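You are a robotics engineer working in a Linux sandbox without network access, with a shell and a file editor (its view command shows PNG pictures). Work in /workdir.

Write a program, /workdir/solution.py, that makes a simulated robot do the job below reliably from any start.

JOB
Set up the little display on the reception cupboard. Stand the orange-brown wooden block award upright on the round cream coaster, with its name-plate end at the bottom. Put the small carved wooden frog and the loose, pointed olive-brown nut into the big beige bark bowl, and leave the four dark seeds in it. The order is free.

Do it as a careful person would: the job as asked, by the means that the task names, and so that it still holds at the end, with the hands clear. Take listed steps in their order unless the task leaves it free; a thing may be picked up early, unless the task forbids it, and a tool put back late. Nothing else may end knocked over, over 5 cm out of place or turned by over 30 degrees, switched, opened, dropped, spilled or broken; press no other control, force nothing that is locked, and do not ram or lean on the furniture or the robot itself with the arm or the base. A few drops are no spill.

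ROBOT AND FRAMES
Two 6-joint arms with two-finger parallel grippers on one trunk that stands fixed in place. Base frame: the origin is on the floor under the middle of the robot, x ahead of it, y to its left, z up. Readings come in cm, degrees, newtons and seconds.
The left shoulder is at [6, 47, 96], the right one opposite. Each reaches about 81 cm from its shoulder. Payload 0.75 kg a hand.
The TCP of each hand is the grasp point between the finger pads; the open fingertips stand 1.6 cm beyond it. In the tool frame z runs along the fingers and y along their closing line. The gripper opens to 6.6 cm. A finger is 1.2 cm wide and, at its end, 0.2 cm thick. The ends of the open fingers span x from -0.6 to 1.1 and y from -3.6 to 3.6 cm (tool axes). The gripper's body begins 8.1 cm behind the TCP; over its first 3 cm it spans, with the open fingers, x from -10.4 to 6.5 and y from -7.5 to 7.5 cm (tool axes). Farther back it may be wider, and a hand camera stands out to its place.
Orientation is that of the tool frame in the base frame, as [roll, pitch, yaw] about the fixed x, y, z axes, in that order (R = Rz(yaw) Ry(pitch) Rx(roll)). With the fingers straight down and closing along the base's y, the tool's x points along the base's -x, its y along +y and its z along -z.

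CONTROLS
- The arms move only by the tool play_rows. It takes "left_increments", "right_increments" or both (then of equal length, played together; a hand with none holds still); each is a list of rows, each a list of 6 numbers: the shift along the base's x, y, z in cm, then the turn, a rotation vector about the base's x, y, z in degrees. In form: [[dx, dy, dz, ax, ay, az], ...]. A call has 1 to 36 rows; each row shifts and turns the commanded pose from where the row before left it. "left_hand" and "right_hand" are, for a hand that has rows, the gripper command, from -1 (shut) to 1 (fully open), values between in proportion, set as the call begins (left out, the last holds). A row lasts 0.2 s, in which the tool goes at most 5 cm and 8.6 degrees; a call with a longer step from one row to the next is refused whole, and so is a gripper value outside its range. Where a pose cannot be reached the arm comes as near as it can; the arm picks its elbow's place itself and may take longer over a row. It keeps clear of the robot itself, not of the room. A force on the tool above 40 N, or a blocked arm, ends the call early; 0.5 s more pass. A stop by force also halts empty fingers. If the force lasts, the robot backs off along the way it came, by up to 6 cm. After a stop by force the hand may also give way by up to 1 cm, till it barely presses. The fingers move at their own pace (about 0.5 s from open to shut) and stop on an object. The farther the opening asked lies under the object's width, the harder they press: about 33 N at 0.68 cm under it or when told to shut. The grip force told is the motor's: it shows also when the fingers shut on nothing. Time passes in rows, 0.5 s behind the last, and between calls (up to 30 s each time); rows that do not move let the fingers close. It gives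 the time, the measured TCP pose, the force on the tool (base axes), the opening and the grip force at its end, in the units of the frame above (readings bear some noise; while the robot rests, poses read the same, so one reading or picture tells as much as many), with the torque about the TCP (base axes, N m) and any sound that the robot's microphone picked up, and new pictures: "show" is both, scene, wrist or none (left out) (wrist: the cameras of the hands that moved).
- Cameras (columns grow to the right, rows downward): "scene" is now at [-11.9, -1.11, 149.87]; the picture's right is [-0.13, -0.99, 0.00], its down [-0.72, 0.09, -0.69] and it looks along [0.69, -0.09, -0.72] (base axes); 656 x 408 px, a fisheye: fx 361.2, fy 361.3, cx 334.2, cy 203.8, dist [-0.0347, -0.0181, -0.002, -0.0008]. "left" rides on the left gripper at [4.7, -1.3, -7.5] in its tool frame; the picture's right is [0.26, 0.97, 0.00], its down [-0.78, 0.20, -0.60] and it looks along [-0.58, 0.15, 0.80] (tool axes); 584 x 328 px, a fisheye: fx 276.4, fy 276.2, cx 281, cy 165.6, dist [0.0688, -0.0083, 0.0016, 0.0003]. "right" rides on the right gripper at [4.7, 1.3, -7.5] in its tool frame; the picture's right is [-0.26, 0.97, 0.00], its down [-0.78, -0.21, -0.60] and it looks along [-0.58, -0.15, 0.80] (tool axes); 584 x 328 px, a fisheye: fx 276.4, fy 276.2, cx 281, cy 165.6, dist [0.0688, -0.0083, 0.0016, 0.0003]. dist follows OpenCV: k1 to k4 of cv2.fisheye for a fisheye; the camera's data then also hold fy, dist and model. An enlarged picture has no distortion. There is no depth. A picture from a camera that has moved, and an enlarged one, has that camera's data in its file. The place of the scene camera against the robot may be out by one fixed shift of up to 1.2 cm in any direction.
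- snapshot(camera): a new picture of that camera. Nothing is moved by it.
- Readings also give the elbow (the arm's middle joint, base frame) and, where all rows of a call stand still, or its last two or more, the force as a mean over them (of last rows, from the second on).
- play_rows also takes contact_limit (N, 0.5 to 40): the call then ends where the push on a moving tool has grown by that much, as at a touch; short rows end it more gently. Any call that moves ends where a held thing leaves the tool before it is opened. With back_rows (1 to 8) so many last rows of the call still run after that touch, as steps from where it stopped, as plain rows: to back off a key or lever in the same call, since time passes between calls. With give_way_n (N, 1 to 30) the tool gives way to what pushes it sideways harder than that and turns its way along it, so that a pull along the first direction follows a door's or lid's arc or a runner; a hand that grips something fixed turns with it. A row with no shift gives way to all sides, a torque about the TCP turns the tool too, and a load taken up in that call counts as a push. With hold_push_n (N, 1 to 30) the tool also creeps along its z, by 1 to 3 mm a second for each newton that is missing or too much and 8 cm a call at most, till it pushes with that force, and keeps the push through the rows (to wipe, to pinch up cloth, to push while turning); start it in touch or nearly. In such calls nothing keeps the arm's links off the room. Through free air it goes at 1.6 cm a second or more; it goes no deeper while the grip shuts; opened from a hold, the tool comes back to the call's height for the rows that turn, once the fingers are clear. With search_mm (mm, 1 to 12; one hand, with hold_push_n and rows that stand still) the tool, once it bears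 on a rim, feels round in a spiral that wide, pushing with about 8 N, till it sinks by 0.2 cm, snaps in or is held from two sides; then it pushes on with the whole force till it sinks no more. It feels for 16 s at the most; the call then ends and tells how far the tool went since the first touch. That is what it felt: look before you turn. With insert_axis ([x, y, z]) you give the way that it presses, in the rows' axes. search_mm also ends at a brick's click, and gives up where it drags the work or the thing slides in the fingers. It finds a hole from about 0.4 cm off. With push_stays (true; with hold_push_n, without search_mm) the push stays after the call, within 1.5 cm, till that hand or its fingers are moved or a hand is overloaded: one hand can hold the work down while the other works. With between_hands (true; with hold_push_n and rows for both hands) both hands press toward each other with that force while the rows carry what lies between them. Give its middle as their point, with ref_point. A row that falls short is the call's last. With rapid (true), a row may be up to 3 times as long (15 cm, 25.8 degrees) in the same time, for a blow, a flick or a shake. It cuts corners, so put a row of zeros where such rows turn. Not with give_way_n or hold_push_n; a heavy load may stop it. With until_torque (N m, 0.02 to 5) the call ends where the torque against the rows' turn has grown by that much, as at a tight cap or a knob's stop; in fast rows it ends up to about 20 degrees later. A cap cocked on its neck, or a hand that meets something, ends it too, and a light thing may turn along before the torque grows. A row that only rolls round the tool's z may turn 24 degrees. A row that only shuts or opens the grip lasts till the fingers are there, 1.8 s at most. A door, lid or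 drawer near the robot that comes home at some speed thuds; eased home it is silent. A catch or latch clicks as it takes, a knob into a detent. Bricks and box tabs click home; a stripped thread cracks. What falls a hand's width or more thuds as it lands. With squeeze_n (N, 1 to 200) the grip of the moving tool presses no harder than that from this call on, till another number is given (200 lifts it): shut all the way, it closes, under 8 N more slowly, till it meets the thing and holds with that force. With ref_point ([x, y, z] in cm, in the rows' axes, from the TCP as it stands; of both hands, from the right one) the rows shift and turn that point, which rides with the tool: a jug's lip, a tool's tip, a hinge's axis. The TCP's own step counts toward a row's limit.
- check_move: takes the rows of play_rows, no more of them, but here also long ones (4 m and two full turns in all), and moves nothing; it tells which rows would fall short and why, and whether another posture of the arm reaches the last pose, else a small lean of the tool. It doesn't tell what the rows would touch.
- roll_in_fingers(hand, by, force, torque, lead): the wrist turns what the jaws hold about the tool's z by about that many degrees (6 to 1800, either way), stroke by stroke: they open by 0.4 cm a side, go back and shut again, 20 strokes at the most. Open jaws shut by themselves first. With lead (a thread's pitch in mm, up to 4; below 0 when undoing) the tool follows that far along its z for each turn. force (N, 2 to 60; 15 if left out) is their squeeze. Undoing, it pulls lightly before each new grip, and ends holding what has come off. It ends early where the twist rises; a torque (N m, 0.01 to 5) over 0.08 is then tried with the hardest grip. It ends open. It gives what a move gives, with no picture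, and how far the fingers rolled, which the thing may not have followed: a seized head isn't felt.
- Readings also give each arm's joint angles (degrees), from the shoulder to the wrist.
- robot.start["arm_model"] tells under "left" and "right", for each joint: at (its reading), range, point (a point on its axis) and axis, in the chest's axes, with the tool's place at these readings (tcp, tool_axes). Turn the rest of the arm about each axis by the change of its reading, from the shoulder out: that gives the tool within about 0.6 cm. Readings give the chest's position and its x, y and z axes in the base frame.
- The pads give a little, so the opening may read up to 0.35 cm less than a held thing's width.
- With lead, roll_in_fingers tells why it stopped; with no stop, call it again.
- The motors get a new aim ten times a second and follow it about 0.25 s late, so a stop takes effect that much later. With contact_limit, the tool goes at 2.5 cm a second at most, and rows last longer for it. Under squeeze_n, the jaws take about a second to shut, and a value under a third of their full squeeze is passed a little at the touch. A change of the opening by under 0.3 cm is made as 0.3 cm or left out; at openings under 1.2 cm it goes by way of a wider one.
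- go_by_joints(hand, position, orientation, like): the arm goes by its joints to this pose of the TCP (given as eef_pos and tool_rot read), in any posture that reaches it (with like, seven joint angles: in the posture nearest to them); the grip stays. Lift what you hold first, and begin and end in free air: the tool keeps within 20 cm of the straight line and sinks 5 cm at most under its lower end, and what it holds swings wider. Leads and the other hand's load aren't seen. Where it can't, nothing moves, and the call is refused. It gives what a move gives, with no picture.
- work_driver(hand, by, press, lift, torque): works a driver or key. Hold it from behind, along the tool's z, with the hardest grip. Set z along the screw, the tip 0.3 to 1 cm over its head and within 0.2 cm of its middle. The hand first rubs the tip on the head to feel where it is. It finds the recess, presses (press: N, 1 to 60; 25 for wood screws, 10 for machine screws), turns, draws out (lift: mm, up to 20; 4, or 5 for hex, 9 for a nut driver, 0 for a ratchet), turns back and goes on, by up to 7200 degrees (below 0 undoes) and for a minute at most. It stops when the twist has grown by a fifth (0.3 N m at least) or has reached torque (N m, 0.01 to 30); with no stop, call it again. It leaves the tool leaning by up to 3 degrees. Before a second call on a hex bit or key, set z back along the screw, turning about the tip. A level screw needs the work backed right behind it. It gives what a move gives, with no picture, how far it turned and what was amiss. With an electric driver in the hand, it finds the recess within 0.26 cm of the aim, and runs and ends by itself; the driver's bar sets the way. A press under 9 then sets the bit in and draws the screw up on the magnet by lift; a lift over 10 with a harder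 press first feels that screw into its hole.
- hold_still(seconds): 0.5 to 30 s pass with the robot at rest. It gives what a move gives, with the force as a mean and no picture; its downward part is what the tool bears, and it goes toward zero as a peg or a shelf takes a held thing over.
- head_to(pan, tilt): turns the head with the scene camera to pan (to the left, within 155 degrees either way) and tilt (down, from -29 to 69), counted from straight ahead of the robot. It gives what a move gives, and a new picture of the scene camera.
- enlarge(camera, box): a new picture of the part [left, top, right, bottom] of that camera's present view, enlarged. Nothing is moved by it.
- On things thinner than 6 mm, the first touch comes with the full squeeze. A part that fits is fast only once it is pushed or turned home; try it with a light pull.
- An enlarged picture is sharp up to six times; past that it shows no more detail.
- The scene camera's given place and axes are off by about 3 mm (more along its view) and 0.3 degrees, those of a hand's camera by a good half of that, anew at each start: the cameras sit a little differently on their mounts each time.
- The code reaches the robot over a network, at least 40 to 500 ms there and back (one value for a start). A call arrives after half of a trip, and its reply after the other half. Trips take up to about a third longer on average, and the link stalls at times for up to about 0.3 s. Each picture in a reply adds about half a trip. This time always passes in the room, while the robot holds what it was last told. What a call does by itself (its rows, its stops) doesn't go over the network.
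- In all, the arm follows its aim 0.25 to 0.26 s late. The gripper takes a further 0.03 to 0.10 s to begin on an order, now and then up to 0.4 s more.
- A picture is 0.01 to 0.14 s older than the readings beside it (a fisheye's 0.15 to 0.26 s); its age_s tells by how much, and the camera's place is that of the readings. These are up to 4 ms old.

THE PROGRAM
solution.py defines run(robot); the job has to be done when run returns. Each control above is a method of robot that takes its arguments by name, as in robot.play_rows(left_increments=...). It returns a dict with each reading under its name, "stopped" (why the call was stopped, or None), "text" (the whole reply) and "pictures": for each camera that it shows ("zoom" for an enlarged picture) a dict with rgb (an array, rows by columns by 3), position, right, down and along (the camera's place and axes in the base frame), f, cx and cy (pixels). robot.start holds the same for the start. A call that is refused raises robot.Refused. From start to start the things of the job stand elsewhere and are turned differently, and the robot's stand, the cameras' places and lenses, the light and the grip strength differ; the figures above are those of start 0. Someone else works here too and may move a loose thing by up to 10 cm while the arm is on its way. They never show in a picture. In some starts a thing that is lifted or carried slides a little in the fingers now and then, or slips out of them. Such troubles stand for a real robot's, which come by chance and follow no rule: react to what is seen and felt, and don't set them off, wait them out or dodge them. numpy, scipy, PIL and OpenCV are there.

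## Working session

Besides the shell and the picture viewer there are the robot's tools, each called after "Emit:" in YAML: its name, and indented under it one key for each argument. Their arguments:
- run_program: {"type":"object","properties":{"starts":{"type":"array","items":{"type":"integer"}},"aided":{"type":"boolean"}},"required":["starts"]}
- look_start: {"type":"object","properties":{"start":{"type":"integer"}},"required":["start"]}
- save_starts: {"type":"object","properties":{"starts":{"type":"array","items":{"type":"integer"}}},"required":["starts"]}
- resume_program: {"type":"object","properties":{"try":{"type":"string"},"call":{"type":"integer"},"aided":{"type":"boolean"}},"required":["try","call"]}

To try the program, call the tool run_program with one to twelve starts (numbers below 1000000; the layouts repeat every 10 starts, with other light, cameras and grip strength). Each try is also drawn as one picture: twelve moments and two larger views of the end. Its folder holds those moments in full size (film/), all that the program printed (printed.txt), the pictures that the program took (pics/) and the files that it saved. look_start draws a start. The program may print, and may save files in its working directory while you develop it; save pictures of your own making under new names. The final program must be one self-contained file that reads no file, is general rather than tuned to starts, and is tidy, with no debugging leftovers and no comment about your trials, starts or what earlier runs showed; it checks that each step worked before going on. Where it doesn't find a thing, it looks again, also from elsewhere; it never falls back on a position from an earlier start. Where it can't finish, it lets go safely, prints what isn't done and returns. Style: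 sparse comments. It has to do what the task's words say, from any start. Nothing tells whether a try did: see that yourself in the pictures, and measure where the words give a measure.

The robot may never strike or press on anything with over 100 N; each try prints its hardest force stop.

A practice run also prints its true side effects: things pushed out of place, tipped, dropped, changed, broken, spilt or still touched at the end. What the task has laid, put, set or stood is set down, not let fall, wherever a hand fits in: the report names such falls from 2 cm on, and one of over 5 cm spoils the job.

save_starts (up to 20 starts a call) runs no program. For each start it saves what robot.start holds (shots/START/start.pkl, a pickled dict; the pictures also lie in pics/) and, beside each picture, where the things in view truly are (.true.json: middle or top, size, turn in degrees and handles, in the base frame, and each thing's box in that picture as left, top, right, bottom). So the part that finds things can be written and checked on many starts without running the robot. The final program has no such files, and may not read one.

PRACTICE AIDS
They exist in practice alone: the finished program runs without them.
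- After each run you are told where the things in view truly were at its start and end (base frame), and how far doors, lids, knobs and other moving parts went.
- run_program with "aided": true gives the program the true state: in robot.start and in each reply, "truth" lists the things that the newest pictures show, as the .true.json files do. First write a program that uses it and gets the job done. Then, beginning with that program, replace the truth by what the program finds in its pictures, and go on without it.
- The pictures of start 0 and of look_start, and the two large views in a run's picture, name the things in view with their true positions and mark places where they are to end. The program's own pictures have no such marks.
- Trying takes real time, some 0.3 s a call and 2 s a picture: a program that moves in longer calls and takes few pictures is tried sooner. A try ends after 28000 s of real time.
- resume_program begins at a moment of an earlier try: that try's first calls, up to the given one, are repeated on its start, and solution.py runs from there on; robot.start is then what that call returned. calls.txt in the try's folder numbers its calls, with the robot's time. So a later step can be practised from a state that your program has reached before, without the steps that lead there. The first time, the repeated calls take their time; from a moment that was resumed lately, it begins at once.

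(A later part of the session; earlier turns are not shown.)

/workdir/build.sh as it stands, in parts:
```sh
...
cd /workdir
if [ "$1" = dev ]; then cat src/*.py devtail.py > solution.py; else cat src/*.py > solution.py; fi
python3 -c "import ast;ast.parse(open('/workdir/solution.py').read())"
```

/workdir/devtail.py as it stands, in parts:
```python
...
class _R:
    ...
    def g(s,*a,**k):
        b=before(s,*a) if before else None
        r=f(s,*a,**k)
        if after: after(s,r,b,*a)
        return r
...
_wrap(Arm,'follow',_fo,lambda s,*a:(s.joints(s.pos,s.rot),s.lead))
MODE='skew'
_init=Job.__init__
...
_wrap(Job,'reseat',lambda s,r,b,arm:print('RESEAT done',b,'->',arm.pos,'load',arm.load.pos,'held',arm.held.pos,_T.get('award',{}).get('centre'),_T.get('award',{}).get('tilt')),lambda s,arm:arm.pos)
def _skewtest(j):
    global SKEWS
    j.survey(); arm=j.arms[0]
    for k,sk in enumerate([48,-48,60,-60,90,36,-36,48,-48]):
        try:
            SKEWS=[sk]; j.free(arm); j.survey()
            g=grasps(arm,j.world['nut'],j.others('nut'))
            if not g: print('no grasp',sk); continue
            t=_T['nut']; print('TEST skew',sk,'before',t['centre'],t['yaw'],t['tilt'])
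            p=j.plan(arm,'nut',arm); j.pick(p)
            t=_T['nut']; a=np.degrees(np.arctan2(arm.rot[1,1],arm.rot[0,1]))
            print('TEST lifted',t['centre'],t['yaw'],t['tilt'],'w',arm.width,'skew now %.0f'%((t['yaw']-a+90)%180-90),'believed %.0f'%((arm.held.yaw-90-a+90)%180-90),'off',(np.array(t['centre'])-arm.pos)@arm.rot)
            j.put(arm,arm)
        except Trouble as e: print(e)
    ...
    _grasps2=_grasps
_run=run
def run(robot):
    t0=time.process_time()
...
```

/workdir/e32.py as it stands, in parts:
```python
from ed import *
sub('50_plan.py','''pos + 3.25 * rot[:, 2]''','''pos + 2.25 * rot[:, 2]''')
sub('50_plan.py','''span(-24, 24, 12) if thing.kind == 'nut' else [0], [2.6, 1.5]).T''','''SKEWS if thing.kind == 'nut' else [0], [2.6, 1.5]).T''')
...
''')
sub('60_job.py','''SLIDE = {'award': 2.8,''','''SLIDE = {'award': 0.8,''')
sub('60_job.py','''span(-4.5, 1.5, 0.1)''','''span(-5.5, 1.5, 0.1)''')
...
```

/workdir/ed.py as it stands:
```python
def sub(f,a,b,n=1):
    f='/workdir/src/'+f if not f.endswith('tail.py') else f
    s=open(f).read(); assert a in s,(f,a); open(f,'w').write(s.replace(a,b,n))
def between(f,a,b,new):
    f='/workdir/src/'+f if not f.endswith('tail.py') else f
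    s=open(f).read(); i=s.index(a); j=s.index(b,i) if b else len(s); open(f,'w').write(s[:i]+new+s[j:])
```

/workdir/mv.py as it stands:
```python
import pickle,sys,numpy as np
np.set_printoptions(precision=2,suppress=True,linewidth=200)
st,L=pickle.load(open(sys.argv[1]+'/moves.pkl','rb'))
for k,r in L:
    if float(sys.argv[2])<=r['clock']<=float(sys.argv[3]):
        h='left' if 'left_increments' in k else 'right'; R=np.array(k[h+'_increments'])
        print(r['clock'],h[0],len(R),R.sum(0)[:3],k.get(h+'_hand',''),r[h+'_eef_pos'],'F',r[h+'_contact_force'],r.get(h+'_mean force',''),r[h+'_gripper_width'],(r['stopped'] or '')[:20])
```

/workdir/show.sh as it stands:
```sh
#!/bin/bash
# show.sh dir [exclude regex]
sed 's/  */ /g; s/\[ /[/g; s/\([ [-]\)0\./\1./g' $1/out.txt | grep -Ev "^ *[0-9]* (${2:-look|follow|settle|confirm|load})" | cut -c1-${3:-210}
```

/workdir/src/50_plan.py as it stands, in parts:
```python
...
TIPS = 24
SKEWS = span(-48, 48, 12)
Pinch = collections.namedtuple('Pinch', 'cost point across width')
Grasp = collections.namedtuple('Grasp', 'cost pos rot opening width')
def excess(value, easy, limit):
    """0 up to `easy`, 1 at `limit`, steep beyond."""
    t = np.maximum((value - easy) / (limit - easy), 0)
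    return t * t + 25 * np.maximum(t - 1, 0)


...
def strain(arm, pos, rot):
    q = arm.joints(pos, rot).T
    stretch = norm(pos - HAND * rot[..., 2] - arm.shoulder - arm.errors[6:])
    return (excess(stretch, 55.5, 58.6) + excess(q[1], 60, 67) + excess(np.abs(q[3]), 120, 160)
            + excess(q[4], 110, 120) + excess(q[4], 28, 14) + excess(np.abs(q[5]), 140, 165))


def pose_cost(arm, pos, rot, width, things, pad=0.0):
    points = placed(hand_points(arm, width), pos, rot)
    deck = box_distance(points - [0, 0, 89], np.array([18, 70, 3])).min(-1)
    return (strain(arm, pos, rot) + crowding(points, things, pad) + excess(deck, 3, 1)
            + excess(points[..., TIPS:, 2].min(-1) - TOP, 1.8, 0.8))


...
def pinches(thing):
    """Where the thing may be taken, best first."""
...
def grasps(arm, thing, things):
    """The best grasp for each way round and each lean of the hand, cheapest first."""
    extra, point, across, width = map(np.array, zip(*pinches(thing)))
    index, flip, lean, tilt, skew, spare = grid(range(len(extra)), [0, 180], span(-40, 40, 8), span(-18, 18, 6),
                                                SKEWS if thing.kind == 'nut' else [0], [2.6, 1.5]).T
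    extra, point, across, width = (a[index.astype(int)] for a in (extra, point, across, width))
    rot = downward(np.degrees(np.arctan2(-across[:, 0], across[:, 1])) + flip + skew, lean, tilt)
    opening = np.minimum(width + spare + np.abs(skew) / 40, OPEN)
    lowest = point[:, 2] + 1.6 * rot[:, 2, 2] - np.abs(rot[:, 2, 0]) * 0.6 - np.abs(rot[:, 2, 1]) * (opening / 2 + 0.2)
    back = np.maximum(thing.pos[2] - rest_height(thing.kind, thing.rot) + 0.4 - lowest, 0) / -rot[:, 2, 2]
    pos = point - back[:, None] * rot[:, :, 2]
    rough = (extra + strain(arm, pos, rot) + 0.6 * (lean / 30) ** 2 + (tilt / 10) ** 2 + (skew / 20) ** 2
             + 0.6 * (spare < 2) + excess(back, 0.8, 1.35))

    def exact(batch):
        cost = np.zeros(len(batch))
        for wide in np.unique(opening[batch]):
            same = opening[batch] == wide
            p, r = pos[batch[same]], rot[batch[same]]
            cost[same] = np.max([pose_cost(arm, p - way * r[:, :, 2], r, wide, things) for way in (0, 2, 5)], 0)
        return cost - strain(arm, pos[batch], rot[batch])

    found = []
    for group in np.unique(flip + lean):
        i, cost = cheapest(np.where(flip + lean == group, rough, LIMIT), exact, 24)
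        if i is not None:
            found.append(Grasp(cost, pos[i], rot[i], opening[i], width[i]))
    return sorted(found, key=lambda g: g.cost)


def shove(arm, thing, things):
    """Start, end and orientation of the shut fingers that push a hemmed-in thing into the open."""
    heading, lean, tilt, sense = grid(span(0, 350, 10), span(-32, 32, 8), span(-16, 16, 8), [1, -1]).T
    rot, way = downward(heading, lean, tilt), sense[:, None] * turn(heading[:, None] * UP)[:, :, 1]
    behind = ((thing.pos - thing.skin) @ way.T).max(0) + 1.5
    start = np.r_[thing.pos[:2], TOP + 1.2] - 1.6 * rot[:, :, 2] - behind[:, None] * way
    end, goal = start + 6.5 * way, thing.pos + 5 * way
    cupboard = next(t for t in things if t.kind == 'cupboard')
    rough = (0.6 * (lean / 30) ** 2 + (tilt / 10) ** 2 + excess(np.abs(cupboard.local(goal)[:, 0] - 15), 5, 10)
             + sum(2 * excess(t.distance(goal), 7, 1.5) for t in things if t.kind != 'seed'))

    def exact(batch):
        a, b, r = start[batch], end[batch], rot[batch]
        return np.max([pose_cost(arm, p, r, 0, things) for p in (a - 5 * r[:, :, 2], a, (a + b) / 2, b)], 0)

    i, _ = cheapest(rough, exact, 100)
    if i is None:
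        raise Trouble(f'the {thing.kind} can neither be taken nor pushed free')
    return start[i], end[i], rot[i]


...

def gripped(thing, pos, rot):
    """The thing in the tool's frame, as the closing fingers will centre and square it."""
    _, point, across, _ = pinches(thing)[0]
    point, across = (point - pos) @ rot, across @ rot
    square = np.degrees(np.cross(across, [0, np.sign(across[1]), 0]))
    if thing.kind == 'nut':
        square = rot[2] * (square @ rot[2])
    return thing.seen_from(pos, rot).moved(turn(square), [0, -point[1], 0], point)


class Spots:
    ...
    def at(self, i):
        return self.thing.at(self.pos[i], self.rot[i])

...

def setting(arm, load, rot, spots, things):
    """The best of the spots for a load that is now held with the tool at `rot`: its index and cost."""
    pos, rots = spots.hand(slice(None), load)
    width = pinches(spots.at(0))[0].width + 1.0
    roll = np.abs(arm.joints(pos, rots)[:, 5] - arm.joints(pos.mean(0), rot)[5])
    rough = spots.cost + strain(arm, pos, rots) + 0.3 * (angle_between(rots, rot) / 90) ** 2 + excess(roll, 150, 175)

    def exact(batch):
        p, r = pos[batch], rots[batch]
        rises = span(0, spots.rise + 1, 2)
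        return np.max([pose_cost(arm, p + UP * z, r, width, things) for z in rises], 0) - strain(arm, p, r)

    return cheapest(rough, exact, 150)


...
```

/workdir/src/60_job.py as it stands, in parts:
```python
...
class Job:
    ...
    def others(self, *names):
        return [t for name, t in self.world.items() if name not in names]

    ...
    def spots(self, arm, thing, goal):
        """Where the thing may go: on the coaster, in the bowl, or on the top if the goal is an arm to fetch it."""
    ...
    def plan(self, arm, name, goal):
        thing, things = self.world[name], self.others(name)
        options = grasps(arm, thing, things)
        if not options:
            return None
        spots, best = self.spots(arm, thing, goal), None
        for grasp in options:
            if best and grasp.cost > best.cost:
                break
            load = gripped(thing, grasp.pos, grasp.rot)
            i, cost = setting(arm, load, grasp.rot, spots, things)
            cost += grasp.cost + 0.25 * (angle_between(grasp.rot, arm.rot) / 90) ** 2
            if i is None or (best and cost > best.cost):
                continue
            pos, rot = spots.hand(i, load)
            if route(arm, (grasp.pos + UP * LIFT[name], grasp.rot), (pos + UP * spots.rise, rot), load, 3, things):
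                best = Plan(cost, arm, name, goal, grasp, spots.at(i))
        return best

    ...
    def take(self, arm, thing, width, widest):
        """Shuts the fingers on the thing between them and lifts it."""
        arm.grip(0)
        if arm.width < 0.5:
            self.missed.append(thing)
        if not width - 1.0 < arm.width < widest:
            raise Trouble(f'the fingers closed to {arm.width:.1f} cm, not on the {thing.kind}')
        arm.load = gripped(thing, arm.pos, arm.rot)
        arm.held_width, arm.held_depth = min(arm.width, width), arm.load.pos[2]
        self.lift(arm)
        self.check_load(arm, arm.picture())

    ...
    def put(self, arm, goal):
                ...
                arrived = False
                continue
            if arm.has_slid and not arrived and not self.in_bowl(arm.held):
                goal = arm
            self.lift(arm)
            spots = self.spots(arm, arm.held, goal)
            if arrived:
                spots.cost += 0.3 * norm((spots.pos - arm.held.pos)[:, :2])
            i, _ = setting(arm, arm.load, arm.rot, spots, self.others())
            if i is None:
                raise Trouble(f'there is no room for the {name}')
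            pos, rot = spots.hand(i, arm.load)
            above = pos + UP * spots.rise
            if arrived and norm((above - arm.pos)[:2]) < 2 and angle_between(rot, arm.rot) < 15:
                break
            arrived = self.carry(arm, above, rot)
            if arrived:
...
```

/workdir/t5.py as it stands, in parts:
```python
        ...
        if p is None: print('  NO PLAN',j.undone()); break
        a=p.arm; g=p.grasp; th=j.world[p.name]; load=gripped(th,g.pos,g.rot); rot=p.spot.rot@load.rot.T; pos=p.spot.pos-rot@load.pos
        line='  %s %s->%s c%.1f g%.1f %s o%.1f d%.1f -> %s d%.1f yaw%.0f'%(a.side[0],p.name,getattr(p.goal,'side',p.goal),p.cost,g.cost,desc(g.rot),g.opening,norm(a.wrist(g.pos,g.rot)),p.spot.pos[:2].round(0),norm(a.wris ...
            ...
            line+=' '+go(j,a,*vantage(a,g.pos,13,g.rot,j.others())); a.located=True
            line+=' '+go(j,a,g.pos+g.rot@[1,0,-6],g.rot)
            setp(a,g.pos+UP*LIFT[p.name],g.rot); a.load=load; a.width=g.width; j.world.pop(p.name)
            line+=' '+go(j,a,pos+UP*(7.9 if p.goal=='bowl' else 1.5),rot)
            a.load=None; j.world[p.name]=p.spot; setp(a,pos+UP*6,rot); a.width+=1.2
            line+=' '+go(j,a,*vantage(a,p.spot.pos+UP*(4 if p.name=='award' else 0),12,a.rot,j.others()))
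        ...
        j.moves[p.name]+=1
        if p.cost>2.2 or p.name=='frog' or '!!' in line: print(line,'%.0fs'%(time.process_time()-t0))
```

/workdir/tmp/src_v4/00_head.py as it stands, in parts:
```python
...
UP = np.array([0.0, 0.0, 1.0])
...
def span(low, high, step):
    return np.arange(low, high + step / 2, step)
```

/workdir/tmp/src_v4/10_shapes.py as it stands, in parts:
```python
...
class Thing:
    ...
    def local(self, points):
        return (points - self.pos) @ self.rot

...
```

```bash
cd /workdir; python3 mv.py runs/022_start4 296 325 | cut -c1-150; ./show.sh runs/022_start4 XXX 170 | sed -n '/^171/,/^202/p'; grep -H STOP runs/0{18,19,2}*/out.txt | cut -c1-120
```

```text
297.1 l 4 [-0.91  0.57 -2.91]  [41.6, 35.45, 73.06] F [-11.1, 3.6, 3.7]  2.56 
299.8 l 4 [ 1.   -0.34  2.75]  [42.02, 35.32, 74.4] F [0.5, -0.9, -9.5]  2.56 
301.9 l 4 [-1.23  0.21 -2.83]  [41.41, 35.37, 72.97] F [-11.1, 3.2, 5.0]  2.56 
303.4 l 4 [ 0.97 -0.39  1.43]  [41.83, 35.19, 73.26] F [-5.2, 1.7, -5.9]  2.56 
304.7 l 3 [-1.3   0.22 -2.1 ]  [41.47, 35.21, 72.39] F [2.8, -0.5, 5.2]  2.56 
306.1 l 3 [0.71 0.03 0.32]  [41.73, 35.19, 72.48] F [-12.9, 3.3, 4.3]  2.56 
308.1 l 6 [ 0.08 -0.06 -0.62]  [41.88, 35.12, 72.03] F [-5.8, 1.4, 6.7]  2.56 
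310.0 l 6 [-0.69  0.24 -0.76]  [41.78, 35.12, 71.77] F [2.3, -1.6, 11.7]  2.48 
312.3 l 6 [ 0.45 -0.11 -0.43]  [41.87, 35.11, 71.76] F [3.0, -1.2, 2.2]  2.46 stopped in row 6 (le
314.3 l 6 [ 0.9  -0.34  3.3 ]  [42.19, 35.09, 73.94] F [-2.0, 1.3, -9.3]  2.46 
316.2 l 3 [-1.84  0.52 -2.57]  [41.42, 35.28, 73.01] F [1.3, -0.8, 5.3]  2.46 
318.9 l 4 [ 1.49 -0.47  3.01]  [41.76, 35.17, 74.49] F [-1.9, 0.8, -9.4]  2.46 
321.0 l 4 [-0.91  0.53 -2.92]  [41.54, 35.23, 72.98] F [-12.1, 3.1, 4.3]  2.46 
322.4 l 3 [ 0.25 -0.02 -0.48]  [41.74, 35.15, 72.51] F [-7.2, 1.2, 5.8]  2.46 
324.3 l 6 [-0.01 -0.   -0.6 ]  [41.68, 35.25, 71.85] F [-10.5, 3.0, 6.8]  2.46 
171 shut 2.56 hand moved [.1 -.1 . ]
173 load nut d [-.1 -.1 -.2] [4.4 -.5 9. ] w 2.56 at [42.5 35.2 74.2] sc0.88 true [42.6, 35.6, 74.0] 4
173 TEST lifted [42.6, 35.6, 74.0] -31.0 4 w 2.56 skew now -12 believed -11 off [-.5 -.1 .8]
175 load nut d [-. -. .] [2.1 -.5 1.3] w 2.56 at [41.7 35.5 72.5] sc0.86 true [41.8, 35.9, 72.3] 2
176 load nut d [-. -. .] [.6 -.3 .3] w 2.56 at [41.7 35.6 72.5] sc0.86 true [41.8, 36.0, 72.3] 2
176 look l sc0.00 n2 d [.1 .1 .1] [.1 -. -.1] cal [.5 -. -. -1.9 .1 -1.3 .1 .2 . ]
184 STOP 312.3 stopped in row 6 (left hand): the force on the tool passed its limit at 40 N (the readings
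184 the left arm was stopped: stopped in row 6 (left hand): the force on the tool passed its limit at 40 N (the readings are from after the stop); the commanded pose is n
187 load nut d [-. -. .] [2.6 -1.2 -1.9] w 2.46 at [41.6 35.5 72.5] sc0.85 true [41.6, 35.8, 72.4] 0
188 load nut d [-. . .] [.8 -.9 .1] w 2.46 at [41.6 35.5 72.5] sc0.86 true [41.6, 35.8, 72.4] 0
188 look l sc0.00 n2 d [. . .] [. . .] cal [.5 -. -. -1.9 .1 -1.3 .1 .2 . ]
194 lower [.1 . -.7] calls 3 base z 70.09
199 look l sc0.80 n1 d [-.1 -.1 -. ] [-.1 -. .1] cal [.5 -. -. -1.9 . -1.3 . .2 . ]
199 confirm nut [41.9 35.4 71.2] y58 s0.79 ('nut', .79) moved [. . .]
202 SURVEY t=340 seeds 4 [('b', .85), ('a', .75), ('a', .68), ('c', .97), ('f', .67), ('n', .84)]
runs/018_start23/out.txt: 22 STOP 39.0 stopped in row 3 (left hand): the force on the tool passed its limit at 40 N (the
runs/018_start23/out.txt: 23 STOP 40.4 stopped in row 4 (left hand): the force on the tool passed its limit at 40 N (the
runs/019_start47/out.txt:142 STOP 289.4 stopped in row 5 (left hand): the held thing left the tool; the commanded pose i
runs/021_start69/out.txt: 27 STOP 46.3 stopped in row 5 (left hand): the held thing left the tool; the commanded pose is
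runs/022_start4/out.txt:184 STOP 312.3 stopped in row 6 (left hand): the force on the tool passed its limit at 40 N (the
```

```bash
cd /workdir; cat > e33.py <<'E'
from ed import *
sub('50_plan.py','''SKEWS = span(-48, 48, 12)
''','')
sub('50_plan.py','''SKEWS if thing.kind == 'nut' else [0], [2.6, 1.5]).T''','''span(-84, 84, 12) if thing.kind == 'nut' else [0], [2.6, 1.5]).T''')
sub('50_plan.py','''    rough = (extra + strain(arm, pos, rot) + 0.6 * (lean / 30) ** 2 + (tilt / 10) ** 2 + (skew / 20) ** 2
             + 0.6 * (spare < 2) + excess(back, 0.8, 1.35))''','''    rough = (extra + strain(arm, pos, rot) + 0.6 * (lean / 30) ** 2 + (tilt / 10) ** 2
             + 4.5 * np.sin(np.radians(skew)) ** 2 + 0.6 * (spare < 2) + excess(back, 0.8, 1.35))''')
sub('50_plan.py','''excess(np.abs(cupboard.local(goal)[:, 0] - 15), 5, 10)''','''excess(np.abs(cupboard.local(goal)[:, 0] - 14), 3, 8)''')
sub('50_plan.py','''def gripped(thing, pos, rot):
    """The thing in the tool's frame, as the closing fingers will centre and square it."""
    _, point, across, _ = pinches(thing)[0]
    point, across = (point - pos) @ rot, across @ rot
    square = np.degrees(np.cross(across, [0, np.sign(across[1]), 0]))
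    if thing.kind == 'nut':
        square = rot[2] * (square @ rot[2])
''','''def gripped(thing, pos, rot, width):
    """The thing in the tool's frame, as fingers that close to this width centre and square it."""
    _, point, across, girth = pinches(thing)[0]
    point, across = (point - pos) @ rot, across @ rot
    square = np.degrees(np.cross(across, [0, np.sign(across[1]), 0]))
    if thing.kind == 'nut':
        square = rot[2] * (square @ rot[2]) * (width < girth + 0.5)
''')
sub('50_plan.py','''def setting(arm, load, rot, spots, things):''','''def setting(arm, load, rot, width, spots, things):''')
sub('50_plan.py','''    width = pinches(spots.at(0))[0].width + 1.0
    roll''','''    roll''')
sub('50_plan.py','''pose_cost(arm, p + UP * z, r, width, things) for z in rises], 0) - strain(arm, p, r)''','''pose_cost(arm, p + UP * z, r, width + 1.1, things) for z in rises], 0) - strain(arm, p, r)''')
sub('60_job.py','''            load = gripped(thing, grasp.pos, grasp.rot)
            i, cost = setting(arm, load, grasp.rot, spots, things)''','''            load = gripped(thing, grasp.pos, grasp.rot, grasp.width)
            i, cost = setting(arm, load, grasp.rot, grasp.width, spots, things)''')
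sub('60_job.py','''gripped(thing, arm.pos, arm.rot)''','''gripped(thing, arm.pos, arm.rot, arm.width)''')
sub('60_job.py','''setting(arm, arm.load, arm.rot, spots, self.others())''','''setting(arm, arm.load, arm.rot, arm.width, spots, self.others())''')
between('devtail.py','def _skewtest(j):','_run=run\n','')
sub('devtail.py',"MODE='skew'","MODE=''")
sub('t5.py'.replace('t5.py','../t5.py'),"gripped(th,g.pos,g.rot)","gripped(th,g.pos,g.rot,g.width)")
sub('../t5.py',"g.pos+g.rot@[1,0,-6]","g.pos+g.rot@[1,0,-7 if p.name=='award' else -6]")
sub('../t5.py',"pos+UP*6,","pos+UP*7.5,")
sub('../t5.py',"if p.cost>2.2 or p.name=='frog' or '!!' in line: print","print")
E
python3 e33.py; ./build.sh dev; python3 -c "import solution"; time python3 t5.py | cut -c1-150
```

```text
10
  l nut->left c1.4 g0.9 lean-32 tilt  0 o5.4 d48.9 -> [53. 40.] d40.5 yaw40 det 0 0 0 -0 0 6s
  l award->coaster c2.2 g2.2 lean -8 tilt-12 o6.6 d58.1 -> [49. 26.] d46.9 yaw12 det 0 0 0 -0 -0 1s
  l nut->right c2.1 g0.0 lean  0 tilt  0 o5.4 d47.3 -> [44.  6.] d55.7 yaw20 det 0 0 11 0 0 7s
  r nut->bowl c1.2 g0.9 lean-32 tilt -0 o5.4 d54.5 -> [57. -7.] d54.4 yaw12 r7.0 wall 0.8/1.2 seed 0.6/0.6 det 0 0 6 -0 0 4s
  r frog->bowl c2.0 g0.5 lean  0 tilt  6 o5.1 d41.4 -> [ 51. -14.] d55.6 yaw48 r6.5 wall 1.2/0.7 seed 0.7/-0.1 det 0 0 5 0 0 9s
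11
  l award->coaster c1.0 g0.9 lean -8 tilt -6 o6.6 d57.7 -> [38. 20.] d41.3 yaw6 det 0 0 -0 0 0 1s
  l nut->right c1.7 g0.1 lean -8 tilt  0 o5.4 d44.2 -> [40.  3.] d55.2 yaw40 det 0 0 7 0 0 8s
  r nut->bowl c0.6 g0.2 lean-16 tilt  0 o5.4 d54.7 -> [ 53. -10.] d55.6 yaw24 r7.5 wall 0.9/0.6 seed 0.9/0.5 det 0 0 1 0 0 4s
  r frog->bowl c1.3 g0.0 lean  0 tilt  0 o5.1 d40.3 -> [ 47. -17.] d50.6 yaw48 r6.5 wall 1.2/0.7 seed 0.8/-0.0 det 0 0 11 0 0 8s
12
  l nut->left c3.8 g3.2 lean-40 tilt  0 o6.3 d44.2 -> [48. 41.] d36.7 yaw46 det 0 -0 0 0 0 22s
  l award->coaster c0.0 g0.0 lean -8 tilt -0 o6.6 d55.0 -> [44. 27.] d40.9 yaw0 det -0 0 0 0 -0 1s
  l nut->right c1.6 g0.4 lean-24 tilt -0 o5.4 d38.0 -> [40.  0.] d53.8 yaw40 det -0 6 15 0 0 11s
  r nut->bowl c0.6 g0.2 lean-16 tilt -0 o5.4 d55.3 -> [ 53. -25.] d54.0 yaw84 r7.5 wall 1.0/0.6 seed 0.9/0.6 det 0 0 5 0 -0 8s
  r frog->bowl c1.3 g0.0 lean  0 tilt  0 o5.1 d40.3 -> [ 47. -17.] d50.6 yaw48 r6.5 wall 1.2/0.7 seed 0.8/-0.0 det 0 0 11 0 0 8s
13
  l award->coaster c1.7 g1.7 lean -8 tilt-12 o6.6 d56.9 -> [46. 27.] d43.3 yaw12 det 0 0 2 0 0 1s
  l nut->right c0.7 g0.2 lean-16 tilt  0 o5.4 d52.7 -> [40.  3.] d56.0 yaw20 det 0 0 1 0 0 1s
  r nut->bowl c0.6 g0.2 lean-16 tilt  0 o5.4 d55.1 -> [ 53. -10.] d55.6 yaw48 r7.5 wall 0.9/0.6 seed 0.9/0.5 det 0 0 1 0 -0 4s
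  r frog->bowl c1.6 g0.0 lean -8 tilt  0 o5.1 d37.9 -> [ 47. -17.] d49.5 yaw12 r6.5 wall 0.3/1.4 seed 0.5/0.2 det 0 0 17 0 0 11s
14
  l nut->left c0.7 g0.2 lean-16 tilt  0 o5.4 d53.3 -> [44. 36.] d38.3 yaw20 det 0 0 0 0 0 3s
  l award->coaster c0.4 g0.2 lean-16 tilt  0 o6.6 d56.1 -> [43. 23.] d41.3 yaw0 det 0 0 0 0 -0 1s
  l nut->right c0.9 g0.0 lean  0 tilt  0 o5.4 d39.8 -> [40.  3.] d56.1 yaw0 det 0 0 11 0 0 8s
  r nut->bowl c0.5 g0.2 lean-16 tilt  0 o5.4 d54.7 -> [ 53. -10.] d56.0 yaw36 r7.0 wall 1.7/0.9 seed 0.5/0.2 det 0 0 1 0 0 4s
  r frog->bowl c1.3 g0.0 lean  0 tilt  0 o5.1 d40.3 -> [ 47. -17.] d50.6 yaw48 r6.5 wall 1.2/0.7 seed 0.8/-0.0 det 0 0 11 0 0 9s
15
  l award->coaster c0.3 g0.2 lean-16 tilt  0 o6.6 d54.3 -> [48. 24.] d43.3 yaw0 det 0 0 2 0 0 1s
  l nut->right c1.0 g0.4 lean-24 tilt  0 o5.4 d55.4 -> [44. -3.] d55.3 yaw60 det 0 0 0 0 0 1s
  r nut->bowl c0.6 g0.2 lean  8 tilt  0 o5.4 d56.6 -> [ 50. -22.] d53.6 yaw72 r7.0 wall 1.3/0.9 seed 0.7/0.4 det -0 -0 3 0 -0 8s
  r frog->bowl c4.9 g3.8 lean-32 tilt  5 o4.0 d37.1 -> [ 58. -28.] d49.3 yaw10 r7.0 wall 1.0/0.4 seed 0.7/0.2 det 0 0 21 0 -0 7s
16
  l award->coaster c0.1 g0.0 lean  0 tilt  0 o6.6 d54.9 -> [40. 21.] d42.8 yaw0 det -0 0 0 -0 0 1s
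  l nut->right c1.0 g0.4 lean-16 tilt  0 o5.4 d54.4 -> [40.  0.] d53.7 yaw20 det 0 5 1 -0 0 1s
  r nut->bowl c0.6 g0.2 lean 16 tilt  0 o5.4 d54.0 -> [ 53. -10.] d56.2 yaw0 r7.0 wall 1.9/0.9 seed 0.4/0.3 det 0 0 5 0 0 7s
  r frog->bowl c1.3 g0.0 lean  0 tilt  0 o5.1 d40.3 -> [ 47. -17.] d50.6 yaw48 r6.5 wall 1.2/0.7 seed 0.8/-0.0 det 0 0 11 0 0 9s
17
  l award->coaster c0.2 g0.0 lean  8 tilt  0 o6.6 d55.0 -> [40. 14.] d46.3 yaw0 det -0 -0 -0 0 0 1s
  l nut->right c3.5 g3.0 lean-32 tilt  0 o6.3 d53.1 -> [41. -5.] d52.6 yaw6 det 1 8 3 0 1 8s
  r nut->bowl c0.2 g0.0 lean  8 tilt  0 o5.4 d55.0 -> [ 47. -16.] d53.2 yaw36 r7.0 wall 1.4/0.9 seed 0.8/0.4 det 0 -0 4 -0 0 8s
  r frog->bowl c2.6 g0.2 lean -8 tilt  0 o5.1 d35.9 -> [ 55. -24.] d54.0 yaw108 r7.0 wall 0.9/0.1 seed 0.4/0.2 det 0 0 13 0 0 9s
18
  l award->coaster c0.7 g0.6 lean  8 tilt -6 o6.6 d56.8 -> [46. 20.] d48.1 yaw6 det 0 0 0 0 0 1s
  l nut->right c2.2 g1.6 lean-32 tilt -0 o6.0 d55.2 -> [44. -6.] d55.0 yaw37 det 1 6 0 0 0 2s
  r nut->bowl c0.3 g0.1 lean  0 tilt  0 o5.4 d56.2 -> [ 50. -20.] d51.9 yaw36 r7.0 wall 0.8/0.9 seed 0.7/0.4 det 0 0 4 0 -0 5s
  r frog->bowl c1.3 g0.0 lean  0 tilt  0 o5.1 d42.7 -> [ 57. -27.] d54.8 yaw48 r6.5 wall 1.2/0.7 seed 0.7/-0.0 det 0 0 7 0 0 5s
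19
  l award->coaster c0.0 g0.0 lean -8 tilt  0 o6.6 d55.7 -> [45. 29.] d40.3 yaw0 det 0 0 -0 0 0 0s
  l nut->right c2.7 g1.1 lean-32 tilt  0 o5.7 d55.2 -> [47.  3.] d55.5 yaw52 det -0 2 1 0 0 1s
  r nut->bowl c1.2 g0.8 lean-32 tilt  0 o5.4 d55.2 -> [ 61. -10.] d55.2 yaw36 r7.0 wall 0.7/1.3 seed 0.7/0.6 det -0 -0 6 0 0 5s
  r frog->bowl c1.6 g0.0 lean  0 tilt  0 o5.1 d47.1 -> [ 54. -17.] d56.5 yaw48 r6.5 wall 1.2/0.7 seed 0.7/-0.0 det 0 0 11 0 -0 8s
real	3m48.338s
user	3m45.888s
sys	0m0.996s
```

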